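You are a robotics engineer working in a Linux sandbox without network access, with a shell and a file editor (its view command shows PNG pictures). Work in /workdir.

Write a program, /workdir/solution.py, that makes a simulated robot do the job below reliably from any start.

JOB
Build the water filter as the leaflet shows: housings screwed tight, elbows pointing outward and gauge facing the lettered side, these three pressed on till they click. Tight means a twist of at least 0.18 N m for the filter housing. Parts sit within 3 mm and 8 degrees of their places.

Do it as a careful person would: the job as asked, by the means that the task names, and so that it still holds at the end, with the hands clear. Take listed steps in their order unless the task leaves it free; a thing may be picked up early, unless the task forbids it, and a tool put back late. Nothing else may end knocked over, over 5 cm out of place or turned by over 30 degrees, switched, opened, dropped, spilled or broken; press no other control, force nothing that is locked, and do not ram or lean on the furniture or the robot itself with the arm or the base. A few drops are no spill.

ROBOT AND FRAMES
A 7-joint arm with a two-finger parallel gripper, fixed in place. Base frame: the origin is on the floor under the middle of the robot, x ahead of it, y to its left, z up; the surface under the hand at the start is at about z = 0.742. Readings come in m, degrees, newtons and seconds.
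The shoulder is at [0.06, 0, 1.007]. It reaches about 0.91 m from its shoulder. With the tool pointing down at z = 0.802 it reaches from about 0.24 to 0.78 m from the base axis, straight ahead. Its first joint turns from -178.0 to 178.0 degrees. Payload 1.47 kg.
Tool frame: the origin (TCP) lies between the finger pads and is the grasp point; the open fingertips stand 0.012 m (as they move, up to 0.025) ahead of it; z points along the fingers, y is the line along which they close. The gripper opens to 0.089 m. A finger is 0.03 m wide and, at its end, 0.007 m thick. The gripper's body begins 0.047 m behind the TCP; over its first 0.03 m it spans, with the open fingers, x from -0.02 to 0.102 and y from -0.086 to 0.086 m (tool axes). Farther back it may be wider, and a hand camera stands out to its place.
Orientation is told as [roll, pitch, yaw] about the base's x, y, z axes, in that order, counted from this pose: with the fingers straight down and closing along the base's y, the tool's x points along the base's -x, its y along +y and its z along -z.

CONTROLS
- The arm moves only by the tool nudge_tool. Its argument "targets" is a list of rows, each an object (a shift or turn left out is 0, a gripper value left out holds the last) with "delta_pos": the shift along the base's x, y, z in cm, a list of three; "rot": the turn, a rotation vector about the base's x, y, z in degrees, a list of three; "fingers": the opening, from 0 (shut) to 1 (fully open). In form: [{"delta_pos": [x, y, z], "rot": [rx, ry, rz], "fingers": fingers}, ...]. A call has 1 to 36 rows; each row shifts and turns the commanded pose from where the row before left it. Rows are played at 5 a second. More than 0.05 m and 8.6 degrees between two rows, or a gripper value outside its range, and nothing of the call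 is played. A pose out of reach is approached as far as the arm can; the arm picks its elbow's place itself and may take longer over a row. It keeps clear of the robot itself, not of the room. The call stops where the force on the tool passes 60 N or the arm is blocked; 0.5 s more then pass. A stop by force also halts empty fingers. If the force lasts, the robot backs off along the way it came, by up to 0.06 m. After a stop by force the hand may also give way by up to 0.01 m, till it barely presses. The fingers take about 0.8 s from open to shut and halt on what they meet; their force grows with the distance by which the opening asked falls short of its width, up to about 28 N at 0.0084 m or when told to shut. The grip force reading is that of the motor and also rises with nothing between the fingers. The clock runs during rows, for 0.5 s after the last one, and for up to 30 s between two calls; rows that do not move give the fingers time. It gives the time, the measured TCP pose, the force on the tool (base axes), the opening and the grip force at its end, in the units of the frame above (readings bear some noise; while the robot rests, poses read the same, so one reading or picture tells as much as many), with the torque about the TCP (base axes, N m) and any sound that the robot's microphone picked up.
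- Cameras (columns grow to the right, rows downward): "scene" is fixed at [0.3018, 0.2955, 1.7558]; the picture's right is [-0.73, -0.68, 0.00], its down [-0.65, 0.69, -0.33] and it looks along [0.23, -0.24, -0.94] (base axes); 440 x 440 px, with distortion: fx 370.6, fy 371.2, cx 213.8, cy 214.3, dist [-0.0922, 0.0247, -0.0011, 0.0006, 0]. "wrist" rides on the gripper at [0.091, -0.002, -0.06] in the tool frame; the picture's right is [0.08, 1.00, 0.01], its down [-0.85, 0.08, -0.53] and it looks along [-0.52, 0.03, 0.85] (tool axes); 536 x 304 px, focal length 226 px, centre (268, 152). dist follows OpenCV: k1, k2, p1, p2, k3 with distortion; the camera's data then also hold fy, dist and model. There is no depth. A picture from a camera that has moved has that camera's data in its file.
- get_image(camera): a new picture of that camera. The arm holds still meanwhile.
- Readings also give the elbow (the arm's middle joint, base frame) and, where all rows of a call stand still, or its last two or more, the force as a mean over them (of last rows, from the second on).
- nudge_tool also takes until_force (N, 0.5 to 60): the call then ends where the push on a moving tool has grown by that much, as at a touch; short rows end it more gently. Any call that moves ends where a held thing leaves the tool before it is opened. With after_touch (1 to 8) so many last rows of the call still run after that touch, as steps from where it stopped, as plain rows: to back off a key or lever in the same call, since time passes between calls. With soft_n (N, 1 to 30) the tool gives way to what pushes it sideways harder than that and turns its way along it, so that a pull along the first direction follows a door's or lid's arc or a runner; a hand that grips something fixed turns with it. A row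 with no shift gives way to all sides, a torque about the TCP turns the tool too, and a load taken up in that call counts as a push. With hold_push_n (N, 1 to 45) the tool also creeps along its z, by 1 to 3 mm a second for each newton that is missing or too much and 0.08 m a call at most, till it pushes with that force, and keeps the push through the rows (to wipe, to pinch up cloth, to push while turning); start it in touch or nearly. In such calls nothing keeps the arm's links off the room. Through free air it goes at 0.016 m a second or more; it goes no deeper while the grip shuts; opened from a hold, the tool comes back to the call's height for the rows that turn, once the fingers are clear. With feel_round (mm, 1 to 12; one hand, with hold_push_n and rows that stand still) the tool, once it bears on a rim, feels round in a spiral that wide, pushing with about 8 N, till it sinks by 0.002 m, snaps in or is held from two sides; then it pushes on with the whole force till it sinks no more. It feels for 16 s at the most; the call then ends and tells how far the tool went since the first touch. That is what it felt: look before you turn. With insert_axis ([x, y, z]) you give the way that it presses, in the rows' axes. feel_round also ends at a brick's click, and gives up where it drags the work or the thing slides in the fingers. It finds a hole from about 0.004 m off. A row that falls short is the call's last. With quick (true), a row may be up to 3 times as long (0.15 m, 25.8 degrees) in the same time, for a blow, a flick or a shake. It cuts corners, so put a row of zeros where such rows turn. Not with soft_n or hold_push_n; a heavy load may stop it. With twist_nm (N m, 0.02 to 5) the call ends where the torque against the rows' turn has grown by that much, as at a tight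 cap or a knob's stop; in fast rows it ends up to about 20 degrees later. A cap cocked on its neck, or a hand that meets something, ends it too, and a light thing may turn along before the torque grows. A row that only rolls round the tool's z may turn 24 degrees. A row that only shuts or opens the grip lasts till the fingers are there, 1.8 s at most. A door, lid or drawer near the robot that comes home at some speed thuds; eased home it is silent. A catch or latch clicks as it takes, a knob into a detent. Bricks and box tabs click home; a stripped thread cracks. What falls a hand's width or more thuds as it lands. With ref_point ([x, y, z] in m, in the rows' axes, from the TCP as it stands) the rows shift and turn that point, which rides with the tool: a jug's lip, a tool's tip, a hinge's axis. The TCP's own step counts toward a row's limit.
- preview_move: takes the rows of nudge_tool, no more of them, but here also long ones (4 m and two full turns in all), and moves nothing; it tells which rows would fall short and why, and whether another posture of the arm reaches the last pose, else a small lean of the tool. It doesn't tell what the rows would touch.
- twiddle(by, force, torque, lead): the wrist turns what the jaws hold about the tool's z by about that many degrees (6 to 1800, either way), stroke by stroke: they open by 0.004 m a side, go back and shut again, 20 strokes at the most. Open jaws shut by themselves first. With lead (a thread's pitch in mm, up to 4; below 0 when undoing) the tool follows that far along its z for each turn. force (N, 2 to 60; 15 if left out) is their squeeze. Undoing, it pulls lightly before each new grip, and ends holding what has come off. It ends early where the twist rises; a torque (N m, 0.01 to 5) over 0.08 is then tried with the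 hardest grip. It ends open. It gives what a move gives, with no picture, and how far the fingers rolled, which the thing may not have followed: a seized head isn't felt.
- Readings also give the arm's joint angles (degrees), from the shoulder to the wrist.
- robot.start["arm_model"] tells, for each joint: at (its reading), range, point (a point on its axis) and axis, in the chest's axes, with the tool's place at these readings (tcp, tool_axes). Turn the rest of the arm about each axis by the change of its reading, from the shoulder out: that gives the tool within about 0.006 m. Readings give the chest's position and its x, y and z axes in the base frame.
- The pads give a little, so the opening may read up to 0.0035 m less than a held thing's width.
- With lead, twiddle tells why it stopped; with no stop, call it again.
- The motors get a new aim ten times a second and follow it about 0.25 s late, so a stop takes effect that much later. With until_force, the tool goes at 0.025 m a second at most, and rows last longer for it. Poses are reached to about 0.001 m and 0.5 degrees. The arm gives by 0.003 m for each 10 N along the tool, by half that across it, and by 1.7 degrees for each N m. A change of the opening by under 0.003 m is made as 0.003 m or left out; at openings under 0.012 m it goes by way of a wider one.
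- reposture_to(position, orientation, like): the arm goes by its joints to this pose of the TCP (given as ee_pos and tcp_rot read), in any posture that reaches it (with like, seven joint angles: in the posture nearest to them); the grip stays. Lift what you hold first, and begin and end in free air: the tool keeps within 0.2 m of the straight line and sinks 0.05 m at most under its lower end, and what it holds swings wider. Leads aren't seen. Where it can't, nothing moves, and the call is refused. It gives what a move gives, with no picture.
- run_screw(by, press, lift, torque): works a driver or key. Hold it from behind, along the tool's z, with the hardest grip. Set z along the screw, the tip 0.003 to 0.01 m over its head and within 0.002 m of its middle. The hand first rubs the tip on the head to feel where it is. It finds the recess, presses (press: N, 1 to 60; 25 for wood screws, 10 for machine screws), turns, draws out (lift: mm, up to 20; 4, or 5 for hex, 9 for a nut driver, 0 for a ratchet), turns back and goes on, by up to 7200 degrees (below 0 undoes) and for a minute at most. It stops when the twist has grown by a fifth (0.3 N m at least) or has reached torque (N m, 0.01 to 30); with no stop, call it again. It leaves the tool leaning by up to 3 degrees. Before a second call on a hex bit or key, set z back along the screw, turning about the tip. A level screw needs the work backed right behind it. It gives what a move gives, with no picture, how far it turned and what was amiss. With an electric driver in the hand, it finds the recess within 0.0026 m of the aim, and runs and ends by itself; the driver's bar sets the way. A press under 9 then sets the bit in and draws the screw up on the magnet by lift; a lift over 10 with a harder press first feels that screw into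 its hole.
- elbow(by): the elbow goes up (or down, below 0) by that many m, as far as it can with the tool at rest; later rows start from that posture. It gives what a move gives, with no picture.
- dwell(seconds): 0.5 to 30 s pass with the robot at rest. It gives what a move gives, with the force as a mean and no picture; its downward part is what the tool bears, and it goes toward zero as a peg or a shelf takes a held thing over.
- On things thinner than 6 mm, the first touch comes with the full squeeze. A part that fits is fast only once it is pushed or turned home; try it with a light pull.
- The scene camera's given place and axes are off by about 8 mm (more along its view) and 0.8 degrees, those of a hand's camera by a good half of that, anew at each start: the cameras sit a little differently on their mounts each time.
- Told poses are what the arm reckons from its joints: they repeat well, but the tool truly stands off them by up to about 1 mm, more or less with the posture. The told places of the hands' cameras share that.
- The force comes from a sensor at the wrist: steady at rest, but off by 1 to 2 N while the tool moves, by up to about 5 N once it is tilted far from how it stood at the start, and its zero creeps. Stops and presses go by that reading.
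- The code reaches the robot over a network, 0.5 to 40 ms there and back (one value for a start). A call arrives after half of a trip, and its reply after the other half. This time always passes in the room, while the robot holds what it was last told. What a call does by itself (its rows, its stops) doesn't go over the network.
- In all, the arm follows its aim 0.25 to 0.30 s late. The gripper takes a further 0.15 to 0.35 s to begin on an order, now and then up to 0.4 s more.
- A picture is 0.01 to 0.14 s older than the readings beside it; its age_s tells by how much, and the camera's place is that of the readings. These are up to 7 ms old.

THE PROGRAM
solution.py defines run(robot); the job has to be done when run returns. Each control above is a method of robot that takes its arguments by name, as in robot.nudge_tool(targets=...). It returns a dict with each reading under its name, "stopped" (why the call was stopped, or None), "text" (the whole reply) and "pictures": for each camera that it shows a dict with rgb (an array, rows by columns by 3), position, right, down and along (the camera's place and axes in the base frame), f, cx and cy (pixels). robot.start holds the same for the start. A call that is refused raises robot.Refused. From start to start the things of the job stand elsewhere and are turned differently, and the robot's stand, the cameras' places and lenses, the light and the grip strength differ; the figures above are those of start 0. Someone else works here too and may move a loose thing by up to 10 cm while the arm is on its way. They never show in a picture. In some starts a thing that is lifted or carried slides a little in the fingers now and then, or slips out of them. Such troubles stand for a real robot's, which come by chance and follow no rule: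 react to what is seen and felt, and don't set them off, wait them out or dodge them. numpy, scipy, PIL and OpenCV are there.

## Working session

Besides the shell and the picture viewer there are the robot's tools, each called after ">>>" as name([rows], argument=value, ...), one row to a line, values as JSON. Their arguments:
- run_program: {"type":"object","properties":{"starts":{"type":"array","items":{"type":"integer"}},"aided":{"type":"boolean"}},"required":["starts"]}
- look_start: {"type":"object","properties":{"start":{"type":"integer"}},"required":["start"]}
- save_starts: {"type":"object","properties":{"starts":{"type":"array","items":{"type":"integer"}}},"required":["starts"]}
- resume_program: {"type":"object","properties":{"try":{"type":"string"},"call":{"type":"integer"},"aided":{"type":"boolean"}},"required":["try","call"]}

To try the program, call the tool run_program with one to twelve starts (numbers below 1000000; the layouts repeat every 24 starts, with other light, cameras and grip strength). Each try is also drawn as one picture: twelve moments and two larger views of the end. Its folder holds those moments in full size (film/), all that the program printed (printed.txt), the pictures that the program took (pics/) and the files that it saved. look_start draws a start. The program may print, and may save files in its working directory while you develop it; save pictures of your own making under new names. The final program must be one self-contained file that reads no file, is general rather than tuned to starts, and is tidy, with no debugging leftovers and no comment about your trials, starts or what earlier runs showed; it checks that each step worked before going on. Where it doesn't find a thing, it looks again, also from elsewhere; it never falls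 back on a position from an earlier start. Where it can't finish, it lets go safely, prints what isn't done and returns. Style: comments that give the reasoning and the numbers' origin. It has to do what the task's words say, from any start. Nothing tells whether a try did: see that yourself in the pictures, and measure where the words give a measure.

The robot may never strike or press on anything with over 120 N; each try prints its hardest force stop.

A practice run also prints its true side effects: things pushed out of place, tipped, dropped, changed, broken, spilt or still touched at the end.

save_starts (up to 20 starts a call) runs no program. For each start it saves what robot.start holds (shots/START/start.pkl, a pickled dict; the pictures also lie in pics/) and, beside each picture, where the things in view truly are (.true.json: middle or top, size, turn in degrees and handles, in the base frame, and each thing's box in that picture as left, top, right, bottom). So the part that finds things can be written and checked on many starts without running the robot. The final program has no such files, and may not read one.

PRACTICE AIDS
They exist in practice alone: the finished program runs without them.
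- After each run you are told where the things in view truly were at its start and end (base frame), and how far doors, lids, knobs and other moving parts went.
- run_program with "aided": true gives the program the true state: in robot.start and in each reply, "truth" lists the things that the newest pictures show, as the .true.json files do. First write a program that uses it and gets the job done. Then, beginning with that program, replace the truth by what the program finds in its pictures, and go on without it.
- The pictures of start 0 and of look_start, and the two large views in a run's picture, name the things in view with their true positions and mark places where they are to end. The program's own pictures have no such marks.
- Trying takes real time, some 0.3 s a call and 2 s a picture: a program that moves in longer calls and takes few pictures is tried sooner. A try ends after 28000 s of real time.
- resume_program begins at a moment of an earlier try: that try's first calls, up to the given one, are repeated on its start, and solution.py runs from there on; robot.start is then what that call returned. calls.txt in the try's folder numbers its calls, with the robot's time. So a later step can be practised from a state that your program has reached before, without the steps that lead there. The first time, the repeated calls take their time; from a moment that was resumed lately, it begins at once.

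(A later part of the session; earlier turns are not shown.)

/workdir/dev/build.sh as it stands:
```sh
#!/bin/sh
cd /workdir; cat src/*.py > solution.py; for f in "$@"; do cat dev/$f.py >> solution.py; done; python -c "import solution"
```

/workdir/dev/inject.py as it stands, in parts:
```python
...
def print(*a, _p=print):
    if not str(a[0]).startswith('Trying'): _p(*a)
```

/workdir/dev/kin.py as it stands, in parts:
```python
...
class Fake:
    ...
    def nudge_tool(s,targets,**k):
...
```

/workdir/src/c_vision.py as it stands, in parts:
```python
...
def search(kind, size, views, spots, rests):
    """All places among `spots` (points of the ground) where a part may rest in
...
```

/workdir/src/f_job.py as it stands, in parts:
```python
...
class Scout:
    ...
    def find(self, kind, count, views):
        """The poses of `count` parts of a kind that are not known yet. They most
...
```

```bash
cd /workdir; python - <<'E'
L=[l.split() for l in open('runs/041_start65/calls.txt')]
p=0;out=[]
for l in L:
    t=float(l[1]); n=l[3]
    out.append(f"{l[0]}:{'IMG' if n=='get_image' else ('' if n=='nudge_tool' else n[:3])}{'' if n=='get_image' else round(t-p,1)}")
    p=t
print(' '.join(out[:232]))
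E
sed -n 275,325p src/f_job.py
```

```text
1:1.2 2:2.3 3:rep3.5 4:1.3 5:2.1 6:2.4 7:IMG 8:4.0 9:IMG 10:2.6 11:IMG 12:5.3 13:4.7 14:IMG 15:3.4 16:IMG 17:5.0 18:IMG 19:3.3 20:IMG 21:5.3 22:IMG 23:2.0 24:IMG 25:3.4 26:5.0 27:2.2 28:1.4 29:3.9 30:IMG 31:2.8 32:IMG 33:2.8 34:IMG 35:2.8 36:IMG 37:2.2 38:IMG 39:2.7 40:IMG 41:2.8 42:IMG 43:2.8 44:IMG 45:31.9 46:5.8 47:1.4 48:IMG 49:1.2 50:1.9 51:1.8 52:IMG 53:4.8 54:1.4 55:IMG 56:1.3 57:6.0 58:IMG 59:1.6 60:1.4 61:1.5 62:1.4 63:IMG 64:1.6 65:4.8 66:1.3 67:IMG 68:1.2 69:2.0 70:1.5 71:IMG 72:4.7 73:1.3 74:IMG 75:1.3 76:5.8 77:IMG 78:1.6 79:1.4 80:1.6 81:1.3 82:IMG 83:1.8 84:4.8 85:elb1.1 86:1.3 87:IMG 88:1.2 89:1.9 90:1.8 91:IMG 92:4.9 93:1.3 94:IMG 95:1.3 96:5.8 97:IMG 98:2.0 99:1.3 100:1.6 101:1.4 102:IMG 103:1.8 104:4.2 105:1.4 106:IMG 107:1.2 108:4.2 109:2.0 110:IMG 111:5.9 112:1.3 113:IMG 114:1.4 115:5.9 116:2.2 117:2.0 118:1.5 119:1.4 120:IMG 121:1.9 122:5.6 123:1.3 124:IMG 125:1.3 126:4.1 127:1.8 128:IMG 129:5.9 130:1.3 131:IMG 132:1.4 133:6.0 134:1.5 135:2.0 136:1.6 137:1.3 138:IMG 139:2.0 140:3.6 141:1.3 142:IMG 143:1.2 144:4.2 145:1.7 146:IMG 147:3.3 148:1.4 149:IMG 150:1.4 151:6.0 152:1.9 153:2.0 154:1.6 155:1.3 156:IMG 157:2.2 158:3.6 159:1.3 160:IMG 161:1.2 162:2.3 163:1.8 164:IMG 165:5.2 166:1.4 167:IMG 168:1.4 169:4.1 170:2.0 171:1.5 172:1.7 173:1.3 174:IMG 175:2.1 176:5.4 177:1.4 178:IMG 179:1.2 180:2.4 181:1.7 182:IMG 183:4.8 184:1.4 185:IMG 186:1.4 187:4.1 188:2.0 189:1.5 190:1.6 191:1.4 192:IMG 193:1.7 194:5.0 195:elb1.2 196:1.3 197:IMG 198:1.2 199:2.4 200:1.7 201:IMG 202:4.9 203:1.3 204:IMG 205:1.4 206:4.1 207:2.0 208:1.5 209:1.6 210:1.4 211:IMG 212:2.1 213:3.9 214:1.4 215:IMG 216:1.2 217:2.5 218:2.1 219:IMG 220:4.9 221:1.3 222:IMG 223:6.0 224:IMG 225:1.5 226:3.3 227:2.0 228:1.5 229:1.6 230:1.3 231:IMG 232:5.4
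        self.travel(self.hover(part, planned @ grip.tool))
        self.track_loose(part, self.look())
        return close(planned, part.pose, 4 * MM, 12)

    def take(self, part, grip):
        """Close the fingers on a part that the hand is over."""
        arm, goal = self.arm, part.pose @ grip.tool
        arm.go(self.hover(part, goal))
        if arm.lower(goal, step=3 * MM):
            if arm.tool[2, 3] > goal[2, 3] + 2.5 * MM:
                self.bench.bumps += [(part, part.pose, apply(arm.tool, tip))
                                     for tip in fingertips(arm.opening)]
                raise Trouble(f'the fingers met something at the {part.kind.name}')
            arm.rise(1.5 * MM)
        # Some 6 N hold the rubber washer and leave its hole nearly round.
        arm.fingers(grip.width - 2.8 * MM if part.kind is WASHER else 0)
        if not arm.holds or abs(arm.opening - grip.width) > 4.5 * MM:
            arm.fingers(grip.width + PLAY)
            part.lost = True
            raise Trouble(f'the fingers missed the {part.kind.name}')
        self.held, self.origin, self.parking = part, part.pose, False
        # The fingers have centred the part between them; the picture shows the rest.
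        higher = (arm.tool - goal)[2, 3] * part.pose[2, :3]
        self.grip = grip._replace(tool=shifted(grip.tool, higher))
        frame, _ = self.track_load(self.look(), (0.6, 0.3, 0, 0, 0, 0))
        self.grip = grip._replace(tool=np.linalg.inv(frame) @ arm.tool)

    def let_go(self, part, frame):
        """Leave a part at the given pose and rise clear of it."""
        part.pose, self.held = frame, None
        self.arm.fingers(self.arm.opening + 0.01)
        self.arm.go(self.hover(part, self.arm.aim))

    def park(self, away_from=None):
        """Put the held part down on a free place of a tray, or else back where it was."""
        self.held.seat = None
        place = None if self.parking else plan_parking(self.bench, self.held, self.grip, away_from)
        place, self.parking = self.origin if place is None else place, True
        self.travel(shifted(place @ self.grip.tool, 0.025 * UP))
        self.arm.lower(shifted(place @ self.grip.tool, -0.012 * UP), step=1.4 * MM)
        self.let_go(self.held, place)

    def withdraw(self):
        """Empty the hand without dropping or lifting anything, and take it away."""
        arm = self.arm
        arm.play(STILL + STILL)     # fingers that have lost their load need time to shut
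        if self.held and arm.holds:
            self.park()
        elif self.held:
            part, self.held = self.held, None
            part.pose, part.lost = arm.tool @ np.linalg.inv(self.grip.tool), part.seat is None
```

>>> resume_program(try="041_start65", call=226)

```text
start 65: the program ran to its end; ended at 444 s after 0 calls; force stops 1, the hardest at 60 N; side effects: filter housing is still touched; picture: runs/044_start65/film.png
truly, at the start (base frame, m): filter head middle [0.518, 0.013, 0.767], turned -90.0 degrees; seat washer middle [0.305, 0.368, 0.745], turned -166.0 degrees; end cap middle [0.413, 0.383, 0.747], turned 66.0 degrees; sediment cartridge middle [0.536, 0.279, 0.79], turned 80.0 degrees; seat washer middle [0.338, 0.284, 0.745], turned 58.0 degrees; end cap middle [0.446, 0.32, 0.747], turned -22.0 degrees; carbon cartridge middle [0.502, 0.439, 0.79], turned -58.0 degrees; seat washer middle [0.36, 0.231, 0.745], turned 143.0 degrees; end cap middle [0.441, 0.265, 0.747], turned -42.0 degrees; softener cartridge middle [0.499, 0.35, 0.79], turned 80.0 degrees; inlet elbow middle [0.374, -0.261, 0.758], turned -170.0 degrees; outlet elbow middle [0.412, -0.37, 0.758], turned 67.0 degrees; filter housing middle [0.575, -0.206, 0.812], turned -30.0 degrees; pressure gauge middle [0.456, -0.305, 0.771], turned 45.0 degrees; filter housing middle [0.553, -0.308, 0.812], turned 91.0 degrees; filter housing middle [0.571, -0.383, 0.812], turned -80.0 degrees
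truly, at the end (base frame, m): filter head middle [0.518, 0.014, 0.767], turned -91.0 degrees; sediment cartridge middle [0.539, 0.105, 0.829], turned 51.0 degrees; end cap middle [0.539, 0.013, 0.878], turned -63.0 degrees; carbon cartridge middle [0.538, 0.013, 0.829], turned -99.0 degrees; end cap middle [0.538, -0.077, 0.878], turned -112.0 degrees; softener cartridge middle [0.537, -0.078, 0.829], turned -19.0 degrees; inlet elbow middle [0.374, -0.261, 0.758], turned -170.0 degrees; outlet elbow middle [0.412, -0.37, 0.758], turned 67.0 degrees; filter housing middle [0.538, 0.105, 0.848], turned -10.0 degrees; pressure gauge middle [0.456, -0.305, 0.771], turned 45.0 degrees; filter housing middle [0.553, -0.308, 0.812], turned 91.0 degrees; filter housing middle [0.571, -0.383, 0.812], turned -80.0 degrees; parts tray middle [0.461, 0.336, 0.743], turned -72.0 degrees; water filter leaflet middle [0.802, -0.158, 0.869], turned -81.0 degrees
None None
t: 444.4
ee_pos: [0.5381, 0.1044, 0.9282]
tcp_rot: [-0.2, 0.2, 179.6]
contact_force: [-2.2, -1.1, 3.4]
ft_torque: [0.07, 0.09, -0.02]
gripper_width: 0.0396
grip_force: 27.5
joint angles: [18.3, 5.9, -6.3, 116.6, 1.0, 57.3, 12.0]
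elbow: [0.1399, 0.0199, 1.2931]
joints allow a turn about the tool's z of: [160.0, -190.0]
chest position: [-0.0001, -0.0, 1.0069]
chest axes: [[1.0, 0.0, 0.0001], [0.0, 1.0, 0.0], [-0.0001, 0.0, 1.0]]
stops so far: 1, the hardest at 60 N
```

>>> resume_program(try="041_start65", call=96)

```text
start 65: the program ran to its end; ended at 205 s after 0 calls; force stops 1, the hardest at 60 N; side effects: filter head is still touched; filter seal is still touched; picture: runs/045_start65/film.png
truly, at the start (base frame, m): filter head middle [0.518, 0.013, 0.767], turned -90.0 degrees; seat washer middle [0.305, 0.368, 0.745], turned -166.0 degrees; end cap middle [0.413, 0.383, 0.747], turned 66.0 degrees; sediment cartridge middle [0.536, 0.279, 0.79], turned 80.0 degrees; seat washer middle [0.338, 0.284, 0.745], turned 58.0 degrees; end cap middle [0.446, 0.32, 0.747], turned -22.0 degrees; carbon cartridge middle [0.502, 0.439, 0.79], turned -58.0 degrees; seat washer middle [0.36, 0.231, 0.745], turned 143.0 degrees; end cap middle [0.441, 0.265, 0.747], turned -42.0 degrees; softener cartridge middle [0.499, 0.35, 0.79], turned 80.0 degrees; inlet elbow middle [0.374, -0.261, 0.758], turned -170.0 degrees; outlet elbow middle [0.412, -0.37, 0.758], turned 67.0 degrees; filter housing middle [0.575, -0.206, 0.812], turned -30.0 degrees; pressure gauge middle [0.456, -0.305, 0.771], turned 45.0 degrees; filter housing middle [0.553, -0.308, 0.812], turned 91.0 degrees; filter housing middle [0.571, -0.383, 0.812], turned -80.0 degrees
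truly, at the end (base frame, m): filter head middle [0.518, 0.013, 0.767], turned -90.0 degrees; seat washer middle [0.539, 0.104, 0.786], turned 174.0 degrees; end cap middle [0.413, 0.383, 0.747], turned 66.0 degrees; sediment cartridge middle [0.536, 0.279, 0.79], turned 80.0 degrees; seat washer middle [0.537, 0.013, 0.775], turned 37.0 degrees; end cap middle [0.446, 0.32, 0.747], turned -22.0 degrees; carbon cartridge middle [0.502, 0.439, 0.79], turned -58.0 degrees; seat washer middle [0.537, -0.078, 0.775], turned 123.0 degrees; end cap middle [0.441, 0.265, 0.747], turned -42.0 degrees; softener cartridge middle [0.499, 0.35, 0.79], turned 80.0 degrees; inlet elbow middle [0.374, -0.261, 0.758], turned -170.0 degrees; outlet elbow middle [0.412, -0.37, 0.758], turned 67.0 degrees; filter housing middle [0.575, -0.206, 0.812], turned -30.0 degrees; pressure gauge middle [0.456, -0.305, 0.771], turned 45.0 degrees; filter housing middle [0.553, -0.308, 0.812], turned 91.0 degrees; filter housing middle [0.571, -0.383, 0.812], turned -80.0 degrees
None None
t: 205.3
ee_pos: [0.5463, 0.1038, 0.8074]
tcp_rot: [0.0, -0.1, 179.5]
contact_force: [-3.1, -1.2, 6.2]
ft_torque: [0.18, 0.03, 0.03]
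gripper_width: 0.0352
grip_force: 7.0
joint angles: [0.7, 19.0, 11.6, 121.6, -5.8, 40.0, 16.6]
elbow: [0.2039, 0.0119, 1.2671]
joints allow a turn about the tool's z of: [170.0, -230.0]
chest position: [-0.0002, -0.0, 1.0069]
chest axes: [[1.0, 0.0, 0.0002], [0.0, 1.0, 0.0], [-0.0002, 0.0, 1.0]]
stops so far: 1, the hardest at 60 N
```

>>> resume_program(try="041_start65", call=26)

```text
start 65: the program ran to its end; ended at 57 s after 0 calls; force stops 1, the hardest at 60 N; side effects: filter head is still touched; picture: runs/046_start65/film.png
truly, at the start (base frame, m): filter head middle [0.518, 0.013, 0.767], turned -90.0 degrees; seat washer middle [0.305, 0.368, 0.745], turned -166.0 degrees; end cap middle [0.413, 0.383, 0.747], turned 66.0 degrees; sediment cartridge middle [0.536, 0.279, 0.79], turned 80.0 degrees; seat washer middle [0.338, 0.284, 0.745], turned 58.0 degrees; end cap middle [0.446, 0.32, 0.747], turned -22.0 degrees; carbon cartridge middle [0.502, 0.439, 0.79], turned -58.0 degrees; seat washer middle [0.36, 0.231, 0.745], turned 143.0 degrees; end cap middle [0.441, 0.265, 0.747], turned -42.0 degrees; softener cartridge middle [0.499, 0.35, 0.79], turned 80.0 degrees; inlet elbow middle [0.374, -0.261, 0.758], turned -170.0 degrees; outlet elbow middle [0.412, -0.37, 0.758], turned 67.0 degrees; filter housing middle [0.575, -0.206, 0.812], turned -30.0 degrees; pressure gauge middle [0.456, -0.305, 0.771], turned 45.0 degrees; filter housing middle [0.553, -0.308, 0.812], turned 91.0 degrees; filter housing middle [0.571, -0.383, 0.812], turned -80.0 degrees
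truly, at the end (base frame, m): filter head middle [0.518, 0.013, 0.767], turned -90.0 degrees; seat washer middle [0.305, 0.368, 0.745], turned -166.0 degrees; end cap middle [0.413, 0.383, 0.747], turned 66.0 degrees; sediment cartridge middle [0.536, 0.279, 0.79], turned 80.0 degrees; seat washer middle [0.338, 0.284, 0.745], turned 58.0 degrees; end cap middle [0.446, 0.32, 0.747], turned -22.0 degrees; carbon cartridge middle [0.502, 0.439, 0.79], turned -58.0 degrees; seat washer middle [0.36, 0.231, 0.745], turned 143.0 degrees; end cap middle [0.441, 0.265, 0.747], turned -42.0 degrees; softener cartridge middle [0.499, 0.35, 0.79], turned 80.0 degrees; inlet elbow middle [0.374, -0.261, 0.758], turned -170.0 degrees; outlet elbow middle [0.412, -0.37, 0.758], turned 67.0 degrees; filter housing middle [0.575, -0.206, 0.812], turned -30.0 degrees; pressure gauge middle [0.456, -0.305, 0.771], turned 45.0 degrees; filter housing middle [0.553, -0.308, 0.812], turned 91.0 degrees; filter housing middle [0.571, -0.383, 0.812], turned -80.0 degrees
stopped in row 23: the force on the tool passed its limit at 60 N (the readings are from after the stop); the commanded pose is now the measured one None
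t: 56.9
ee_pos: [0.4894, 0.0611, 0.7945]
tcp_rot: [-0.1, -0.1, 179.7]
contact_force: [0.5, 0.0, 0.8]
ft_torque: [0.05, -0.03, 0.01]
gripper_width: 0.0
grip_force: 22.7
joint angles: [-11.5, 11.3, 19.2, 136.1, -6.4, 33.5, 13.1]
elbow: [0.1669, -0.0041, 1.2851]
joints allow a turn about the tool's z of: [170.0, -230.0]
chest position: [-0.0, -0.0, 1.0069]
chest axes: [[1.0, 0.0, 0.0], [0.0, 1.0, 0.0], [0.0, 0.0, 1.0]]
stops so far: 1, the hardest at 60 N
stopped in row 23: the force on the tool passed its limit at 60 N (the readings are from after the stop); the commanded pose is now the measured one
```

```bash
cd /workdir; cat dev/debug.py | head -80; grep -h -m3 -i "stop" runs/038_start85/log.txt | cut -c1-400
```

```text
# ======================= development recorder (not part of the final file)
import pickle, time, traceback
np.set_printoptions(precision=1, suppress=True, linewidth=200)
_L = []; _V = []; _S = {}
def log(*a): _L.append(' '.join(str(x) for x in a))
def _true(t, size):
    yaw = t['yaw'] + (180 if 'inlet' in t['name'] else -90 if 'gauge' in t['name'] else 0)
    P = pose([*t['centre'][:2], t['foot_top_z'][0]], turn('z', yaw))
    if 'elbow' in t['name']: P = P @ pose([-4.8 * size, 0, 0])
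    if 'head' in t['name']: P = P @ pose([0, -23.2 * size, HEAD_HEIGHT * size])
    return P
def _err(name, P, size):
    T = [t for t in _S.get('truth') or [] if t['name'] == name]
    if not T: return ''
    t = min(T, key=lambda t: np.linalg.norm((_true(t, size) - P)[:3, 3])); Q = _true(t, size)
    yaw = wrap(bearing(P[:3, 0]) - bearing(Q[:3, 0])) if any(w in name for w in ('head', 'elbow', 'gauge')) else 0
    return f" ERR {np.r_[(P - Q)[:3, 3] * 1e3, yaw]} tilt {t['tilt']}/{lean(P):.1f}"
class _Rec:
    def __init__(s, r): s.r = r; s.start = r.start; s.Refused = r.Refused; s.n = 0
    def __getattr__(s, name):
        def f(**k):
            s.n += 1
            try: r = getattr(s.r, name)(**k)
            except s.Refused as e: log('    #', s.n, name, 'REFUSED', e); raise
            if name == 'get_image': _S['truth'] = r.get('truth'); _S['pic'] = list(r['pictures'].values())[0]; _S['n'] = s.n
            elif 'ee_pos' in r:
                o = {a: b for a, b in k.items() if a not in ('targets', 'position', 'orientation', 'like')}
                ex = [l[:150] for l in r['text'].split('\n') if not l.startswith(('t:', 'ee_pos', 'tcp_rot', 'contact_force:', 'ft_torque:', 'gripper_w', 'grip_force', 'joint', 'elbow', 'chest', 'mean', 'truth'))]
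                log('    #', s.n, f"t{r['t']}", name[:3], len(k.get('targets', [])), o or '', r['ee_pos'], r['tcp_rot'], 'F', r.get('mean force', r['contact_force']), 'T', r['ft_torque'], 'w', r['gripper_width'], r['grip_force'], 'q3,7', r['joint angles'][2], r['joint angles'][6], ex or '', 'Q', [round(q) for q in r['joint angles']], 'E', [round(e, 2) for e in r['elbow']])
            if 'elbow' in r: _S['low'] = min(_S.get('low', (9, 0)), (r['elbow'][2], s.n)); _S['q3'] = max(_S.get('q3', 0), abs(r['joint angles'][2])); _S['twist'] = max(_S.get('twist', 0) * (r['gripper_width'] < 0.043), r['ft_torque'][2])
            B = _S.get('builder')
            if B and B.held and r.get('truth'):
                tool = pose(r['ee_pos'], turn('xyz', r['tcp_rot']) @ hand_axes(180)) if 'ee_pos' in r else B.arm.tool
                T = [t for t in r['truth'] if t['name'] == B.held.kind.name]
                if T:
                    t = min(T, key=lambda t: np.linalg.norm(tool[:3, 3] - t['centre'])); c = apply(np.linalg.inv(tool), t['centre']) * 1e3
                    if _S.get('inhand') is not None and np.linalg.norm(c - _S['inhand']) > 2.2: log('   TRUE SLIDE call', s.n, name, c - _S['inhand'], 'tilt', t['tilt'], 'yaw', t['yaw'])
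                    _S['inhand'] = c
            else: _S['inhand'] = None
            return r
        return f
def _hook(cls, name):
    f = getattr(cls, name)
    def g(self, *a, **k):
        _S['builder'] = self; b = self.bench; part = next((x for x in a if isinstance(x, Part)), self.held); grip = self.grip
        before = part.pose.copy() if part else None; head = b.head.copy() if b else None
        if not name.startswith(('track', 'look', 'check', 'height')): log('>' if name == 'mount_part' and not a[0].setbacks else ' ', name, part.kind.name if part else a[0].name if a and isinstance(a[0], Kind) else a[0].kind.name if a and isinstance(a[0], Step) else '', f'(call {self.arm.robot.n})')
        if name == 'take': T = part.pose @ a[1].tool; log('   grip', 'heading %.0f tilt %.0f w %.1f' % (heading_of(T), np.degrees(np.arcsin(T[2, 0])), a[1].width * 1e3), 'tips', apply(a[1].tool, tip_reach(a[1].width) * UP) * 1e3)
        if name == 'mount_part': _S.setdefault('states', {})[self.arm.robot.n] = (self.mount, b.head, b.size, b.trays, [(p.kind.name, p.pose.copy(), p.seat) for p in b.parts])
        t0 = time.process_time()
        try: r = f(self, *a, **k)
        except Trouble as e:
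            if not hasattr(e, 'seen'): e.seen = 1; log('  !!', name, f'v{len(_V) - 1}', 'call', self.arm.robot.n, 'score %.2f' % _S.get('score', 0), e)
            raise
        b = self.bench; v = f'v{len(_V) - 1}'; sc = '%.2f' % _S.get('score', 0)
        if name == 'look':
            _V.append(dict(pic=_S['pic'], truth=_S['truth'], n=_S['n'], tool=r.tool, w=r.opening, mount=self.mount, head=head, size=b and b.size, trays=b and b.trays,
                           parts=b and [(p.kind.name, p.pose.copy(), p.seat) for p in b.parts], lost=b and [p.lost for p in b.parts], held=self.held and b.parts.index(self.held), grip=self.held and tuple(self.grip)))
        elif name == 'track_head': log('   head', v, sc, 'moved', np.r_[(b.head - head)[:2, 3] * 1e3, turn_between(head, b.head)[2]], _err('filter head', b.head, b.size))
        elif name == 'track_load': log('   load', v, part.kind.name, sc, 'slid', (r[0] - part.pose)[:3, 3] * 1e3, _err(part.kind.name, part.pose, b.size))
        elif name == 'track_loose': log('   loose', v, part.kind.name, sc, 'moved', (part.pose - before)[:3, 3] * 1e3, _err(part.kind.name, part.pose, b.size))
        elif name == 'height_over_seat': log('   seat', v, part.kind.name, sc, 'height', r if r is None else round(r, 1), _err(part.kind.name, part.pose, b.size))
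        elif name == 'measure_head': log('   mount', self.mount[:3, 3] * 1e3, turn_between(np.eye(4), self.mount), 'size %.4f' % (b.size * 1e3), _err('filter head', b.head, b.size))
        elif name == 'find': log('   found', a[0].name, _S.pop('scores'), 'cpu %.0f' % (time.process_time() - t0), [(f[:3, 3] * 1e3).round().tolist() + [round(lean(f))] for f in r])
        elif name == 'look_closer': log('   found', part.kind.name, _S.pop('scores'), 'cpu 0', [(part.pose[:3, 3] * 1e3).round().tolist() + [round(lean(part.pose))]]); log('   loose', v, part.kind.name, '%.2f' % r, _err(part.kind.name, part.pose, b.size))
        elif name == 'find_parts':
            _S['truth'] = self.arm.robot.start.get('truth')
            for p in b.parts: log('   found', p.kind.name, p.pose[:3, 3] * 1e3, _err(p.kind.name, p.pose, b.size))
            log('   trays', [np.linalg.norm(t[1:3] - t[:2], axis=1) * 1e3 for t in b.trays])
        elif name == 'tighten': log('   tight', r, 'twist %.2f' % _S.get('twist', 0))
        return r
    setattr(cls, name, g)
for _c in (Scout, Handler, Builder):
    for _n in [n for n in vars(_c) if not n.startswith('_') and callable(getattr(_c, n)) and n not in ('travel', 'hover', 'listening')]: _hook(_c, _n)
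_follow = Arm.follow
def _f(self, poses, step=0.035):
    a = self.aim
    try: return _follow(self, poses, step)
    # 26 t56.3 nud 36 {'until_force': 3.5} [0.5675, -0.0523, 0.8018] [-0.2, -0.1, -179.8] F [0.0, -0.3, 0.5] T [0.06, 0.03, 0.0] w 0.0 22.6 q3,7 8.9 -2.8 ["stopped in row 22: the force on the tool changed by as much as was asked; the commanded pose now lies on the row's line, as far along as the tool got"] Q [-14, 21, 9, 119, -5, 40, -3] E [0.21, -0.03, 1.26]
    # 98 t215.0 nud 29 {'until_force': 3.5} [0.5097, 0.3527, 0.7839] [0.0, 24.9, -140.1] F [-0.1, -0.2, 0.5] T [0.01, 0.03, 0.0] w 0.0445 0.1 q3,7 2.3 -2.5 ["stopped in row 25: the force on the tool changed by as much as was asked; the commanded pose now lies on the row's line, as far along as the tool got"] Q [36, 26, 2, 127, 0, 2, -2] E [0.2, 0.1, 1.25]
    # 116 t253.9 nud 7 {'until_force': 3.5} [0.5388, 0.3061, 0.7839] [-0.1, -0.2, 169.4] F [-0.2, -0.2, 1.3] T [-0.04, 0.04, 0.01] w 0.0465 0.0 q3,7 -7.1 39.2 ["stopped in row 7: the force on the tool changed by as much as was asked; the commanded pose now lies on the row's line, as far along as the tool got"] Q [39, 32, -7, 104, 6, 44, 39] E [0.22, 0.12, 1.23]
```

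>>> resume_program(try="041_start65", call=25)

```text
start 65: the program ran to its end; ended at 52 s after 0 calls; force stops 0; side effects: none; picture: runs/047_start65/film.png
truly, at the start (base frame, m): filter head middle [0.518, 0.013, 0.767], turned -90.0 degrees; seat washer middle [0.305, 0.368, 0.745], turned -166.0 degrees; end cap middle [0.413, 0.383, 0.747], turned 66.0 degrees; sediment cartridge middle [0.536, 0.279, 0.79], turned 80.0 degrees; seat washer middle [0.338, 0.284, 0.745], turned 58.0 degrees; end cap middle [0.446, 0.32, 0.747], turned -22.0 degrees; carbon cartridge middle [0.502, 0.439, 0.79], turned -58.0 degrees; seat washer middle [0.36, 0.231, 0.745], turned 143.0 degrees; end cap middle [0.441, 0.265, 0.747], turned -42.0 degrees; softener cartridge middle [0.499, 0.35, 0.79], turned 80.0 degrees; inlet elbow middle [0.374, -0.261, 0.758], turned -170.0 degrees; outlet elbow middle [0.412, -0.37, 0.758], turned 67.0 degrees; filter housing middle [0.575, -0.206, 0.812], turned -30.0 degrees; pressure gauge middle [0.456, -0.305, 0.771], turned 45.0 degrees; filter housing middle [0.553, -0.308, 0.812], turned 91.0 degrees; filter housing middle [0.571, -0.383, 0.812], turned -80.0 degrees
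truly, at the end (base frame, m): filter head middle [0.518, 0.013, 0.767], turned -90.0 degrees; seat washer middle [0.305, 0.368, 0.745], turned -166.0 degrees; end cap middle [0.413, 0.383, 0.747], turned 66.0 degrees; sediment cartridge middle [0.536, 0.279, 0.79], turned 80.0 degrees; seat washer middle [0.338, 0.284, 0.745], turned 58.0 degrees; end cap middle [0.446, 0.32, 0.747], turned -22.0 degrees; carbon cartridge middle [0.502, 0.439, 0.79], turned -58.0 degrees; seat washer middle [0.36, 0.231, 0.745], turned 143.0 degrees; end cap middle [0.441, 0.265, 0.747], turned -42.0 degrees; softener cartridge middle [0.499, 0.35, 0.79], turned 80.0 degrees; inlet elbow middle [0.374, -0.261, 0.758], turned -170.0 degrees; outlet elbow middle [0.412, -0.37, 0.758], turned 67.0 degrees; filter housing middle [0.575, -0.206, 0.812], turned -30.0 degrees; pressure gauge middle [0.456, -0.305, 0.771], turned 45.0 degrees; filter housing middle [0.553, -0.308, 0.812], turned 91.0 degrees; filter housing middle [0.571, -0.383, 0.812], turned -80.0 degrees
None None
t: 51.9
ee_pos: [0.4893, 0.0609, 0.8225]
tcp_rot: [-0.1, -0.1, 179.7]
contact_force: [-0.1, -0.2, 0.1]
mean force: [0.02, -0.21, -0.23]
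ft_torque: [0.04, -0.02, 0.0]
gripper_width: 0.0
grip_force: 22.9
joint angles: [-12.2, 7.1, 20.2, 135.3, -3.8, 38.1, 11.1]
elbow: [0.147, -0.0, 1.2922]
joints allow a turn about the tool's z of: [160.0, -190.0]
chest position: [-0.0, -0.0, 1.0069]
chest axes: [[1.0, 0.0, 0.0], [0.0, 1.0, 0.0], [0.0, 0.0, 1.0]]
```

```bash
cd /workdir; grep -l "passed its limit" runs/*/log.txt | xargs -I{} sh -c 'echo {}; grep "passed its limit" {} | cut -c1-260' | head -30
cat > solution.py <<'E'
import numpy as np
def run(robot):
    rng = np.random.default_rng(0)
    s = robot.start
    def rows(dz, n): return [{'delta_pos': [0, 0, 100 * dz / n]}] * n
    for step in (1.4, 0.6):
        out = []
        for i in range(40):
            z = 0.7995 + 0.003 * rng.random()
            s = robot.nudge_tool(targets=rows(z - s['ee_pos'][2], 3) + [{}])
            n = int(0.014 / (step / 1000))
            s = robot.nudge_tool(targets=rows(-n * step / 1000, n), until_force=3.5)
            st = s['stopped'] or 'none'
            out.append(f"{(s['ee_pos'][2]-0.79)*1e3:.1f}/{s['contact_force'][2]:.0f}" + ('!' + st[st.find('limit at'):][:16] if 'limit' in st else ''))
        print(step, ' '.join(out))
E
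```

```text
runs/036_start44/log.txt
    # 538 t1070.0 nud 27  [0.5933, 0.0083, 0.932] [5.4, 9.8, -171.0] F [-0.4, 1.2, -1.1] T [-0.17, -0.12, -0.06] w 0.0536 0.0 q3,7 -0.9 -2.5 ['stops so far: 1, the hardest at 68 N', 'stopped in row 20: the force on the tool passed its limit at 68 N (the readin
   WAY a move was stopped (stopped in row 20: the force on the tool passed its limit at 68 N (the readings are from after the stop); the commanded pose is now the measured one) [[607.0, -364.0, 1040.0, 0, 152, -34, 542], [607.0, -364.0, 1040.0, 0, 152, -34, 54
  !! pass_over v93 call 539 score 0.79 a move was stopped (stopped in row 20: the force on the tool passed its limit at 68 N (the readings are from after the stop); the commanded pose is now the measured one)
```

>>> resume_program(try="041_start65", call=25)

```text
start 65: the program ran to its end; ended at 376 s after 160 calls; force stops 1, the hardest at 60 N; side effects: filter head is still touched; picture: runs/048_start65/film.png
truly, at the start (base frame, m): filter head middle [0.518, 0.013, 0.767], turned -90.0 degrees; seat washer middle [0.305, 0.368, 0.745], turned -166.0 degrees; end cap middle [0.413, 0.383, 0.747], turned 66.0 degrees; sediment cartridge middle [0.536, 0.279, 0.79], turned 80.0 degrees; seat washer middle [0.338, 0.284, 0.745], turned 58.0 degrees; end cap middle [0.446, 0.32, 0.747], turned -22.0 degrees; carbon cartridge middle [0.502, 0.439, 0.79], turned -58.0 degrees; seat washer middle [0.36, 0.231, 0.745], turned 143.0 degrees; end cap middle [0.441, 0.265, 0.747], turned -42.0 degrees; softener cartridge middle [0.499, 0.35, 0.79], turned 80.0 degrees; inlet elbow middle [0.374, -0.261, 0.758], turned -170.0 degrees; outlet elbow middle [0.412, -0.37, 0.758], turned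 67.0 degrees; filter housing middle [0.575, -0.206, 0.812], turned -30.0 degrees; pressure gauge middle [0.456, -0.305, 0.771], turned 45.0 degrees; filter housing middle [0.553, -0.308, 0.812], turned 91.0 degrees; filter housing middle [0.571, -0.383, 0.812], turned -80.0 degrees
truly, at the end (base frame, m): filter head middle [0.518, 0.013, 0.767], turned -90.0 degrees; seat washer middle [0.305, 0.368, 0.745], turned -166.0 degrees; end cap middle [0.413, 0.383, 0.747], turned 66.0 degrees; sediment cartridge middle [0.536, 0.279, 0.79], turned 80.0 degrees; seat washer middle [0.338, 0.284, 0.745], turned 58.0 degrees; end cap middle [0.446, 0.32, 0.747], turned -22.0 degrees; carbon cartridge middle [0.502, 0.439, 0.79], turned -58.0 degrees; seat washer middle [0.36, 0.231, 0.745], turned 143.0 degrees; end cap middle [0.441, 0.265, 0.747], turned -42.0 degrees; softener cartridge middle [0.499, 0.35, 0.79], turned 80.0 degrees; inlet elbow middle [0.374, -0.261, 0.758], turned -170.0 degrees; outlet elbow middle [0.412, -0.37, 0.758], turned 67.0 degrees; filter housing middle [0.575, -0.206, 0.812], turned -30.0 degrees; pressure gauge middle [0.456, -0.305, 0.771], turned 45.0 degrees; filter housing middle [0.553, -0.308, 0.812], turned 91.0 degrees; filter housing middle [0.571, -0.383, 0.812], turned -80.0 degrees
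1.4 4.6/0 4.4/0 4.5/1 4.6/0 4.7/0 4.7/0 4.4/1 4.3/0 4.6/0 4.6/0 4.5/-0 4.4/0 4.4/0 4.5/0 4.4/-0 4.5/0 4.7/0 4.3/-0 4.4/0 4.6/-0 4.4/0 4.4/0 4.5/-0 4.5/0 4.5/-0 4.7/0 4.4/0 4.6/0 4.5/-0 4.5/0 4.7/0 4.7/0 4.4/1 4.5/0 4.4/-0 4.5/0 4.4/1!limit at 60 N (t 4.7/0 4.7/0 4.6/0
0.6 4.5/0 4.8/0 4.5/0 4.8/0 4.4/0 4.4/0 4.6/0 4.8/0 4.6/0 4.7/0 4.6/0 4.5/0 4.7/1 4.5/1 4.7/0 4.6/0 4.5/0 4.6/1 4.6/0 4.6/1 4.4/0 4.6/0 4.6/1 4.7/0 4.6/0 4.6/0 4.7/1 4.7/0 4.8/0 4.7/1 4.6/1 4.4/1 4.6/1 4.5/1 4.6/1 4.6/1 4.7/0 4.6/1 4.7/1 4.5/1
```

```bash
cd /workdir; cat > solution.py <<'E'
import re
import numpy as np
def run(robot):
    rng = np.random.default_rng(0)
    s = robot.start
    def rows(dz, n): return [{'delta_pos': [0, 0, 100 * dz / n]}] * n
    for w in (0.5, 0):
        s = robot.nudge_tool(targets=rows(0.805 - s['ee_pos'][2], 3) + [{'fingers': w}] + [{}] * 5)
        for step in (1.4, 1.7, 2.0, 2.4, 2.8, 3.3, 4.0):
            out = []
            for i in range(5):
                z = 0.802 + 0.003 * rng.random()
                s = robot.nudge_tool(targets=rows(z - s['ee_pos'][2], 3) + [{}])
                n = int(0.024 / (step / 1000))
                s = robot.nudge_tool(targets=rows(-n * step / 1000, n), until_force=3.5)
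                m = re.search(r'limit at (\d+)', s['stopped'] or '')
                out.append(int(m.group(1)) if m else 0 if s['stopped'] else -1)
                if out[-1] >= 82: break
            print(w, step, out)
            if max(out) >= 82: break
    robot.nudge_tool(targets=rows(0.03, 3))
E
```

```text
(no output)
```

>>> resume_program(try="041_start65", call=25)

```text
start 65: the program ran to its end; ended at 280 s after 143 calls; force stops 0; side effects: none; picture: runs/049_start65/film.png
truly, at the start (base frame, m): filter head middle [0.518, 0.013, 0.767], turned -90.0 degrees; seat washer middle [0.305, 0.368, 0.745], turned -166.0 degrees; end cap middle [0.413, 0.383, 0.747], turned 66.0 degrees; sediment cartridge middle [0.536, 0.279, 0.79], turned 80.0 degrees; seat washer middle [0.338, 0.284, 0.745], turned 58.0 degrees; end cap middle [0.446, 0.32, 0.747], turned -22.0 degrees; carbon cartridge middle [0.502, 0.439, 0.79], turned -58.0 degrees; seat washer middle [0.36, 0.231, 0.745], turned 143.0 degrees; end cap middle [0.441, 0.265, 0.747], turned -42.0 degrees; softener cartridge middle [0.499, 0.35, 0.79], turned 80.0 degrees; inlet elbow middle [0.374, -0.261, 0.758], turned -170.0 degrees; outlet elbow middle [0.412, -0.37, 0.758], turned 67.0 degrees; filter housing middle [0.575, -0.206, 0.812], turned -30.0 degrees; pressure gauge middle [0.456, -0.305, 0.771], turned 45.0 degrees; filter housing middle [0.553, -0.308, 0.812], turned 91.0 degrees; filter housing middle [0.571, -0.383, 0.812], turned -80.0 degrees
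truly, at the end (base frame, m): filter head middle [0.518, 0.013, 0.767], turned -90.0 degrees; seat washer middle [0.305, 0.368, 0.745], turned -166.0 degrees; end cap middle [0.413, 0.383, 0.747], turned 66.0 degrees; sediment cartridge middle [0.536, 0.279, 0.79], turned 80.0 degrees; seat washer middle [0.338, 0.284, 0.745], turned 58.0 degrees; end cap middle [0.446, 0.32, 0.747], turned -22.0 degrees; carbon cartridge middle [0.502, 0.439, 0.79], turned -58.0 degrees; seat washer middle [0.36, 0.231, 0.745], turned 143.0 degrees; end cap middle [0.441, 0.265, 0.747], turned -42.0 degrees; softener cartridge middle [0.499, 0.35, 0.79], turned 80.0 degrees; inlet elbow middle [0.374, -0.261, 0.758], turned -170.0 degrees; outlet elbow middle [0.412, -0.37, 0.758], turned 67.0 degrees; filter housing middle [0.575, -0.206, 0.812], turned -30.0 degrees; pressure gauge middle [0.456, -0.305, 0.771], turned 45.0 degrees; filter housing middle [0.553, -0.308, 0.812], turned 91.0 degrees; filter housing middle [0.571, -0.383, 0.812], turned -80.0 degrees
0.5 1.4 [0, 0, 0, 0, 0]
0.5 1.7 [0, 0, 0, 0, 0]
0.5 2.0 [0, 0, 0, 0, 0]
0.5 2.4 [0, 0, 0, 0, 0]
0.5 2.8 [0, 0, 0, 0, 0]
0.5 3.3 [0, 0, 0, 0, 0]
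0.5 4.0 [0, 0, 0, 0, 0]
0 1.4 [0, 0, 0, 0, 0]
0 1.7 [0, 0, 0, 0, 0]
0 2.0 [0, 0, 0, 0, 0]
0 2.4 [0, 0, 0, 0, 0]
0 2.8 [0, 0, 0, 0, 0]
0 3.3 [0, 0, 0, 0, 0]
0 4.0 [0, 0, 0, 0, 0]
```

```bash
cd /workdir; dev/build.sh; md5sum solution.py keep/solution_041.py
```

```text
ebf2ca91d01294d11e64e14a9cf69ee7  solution.py
ebf2ca91d01294d11e64e14a9cf69ee7  keep/solution_041.py
```

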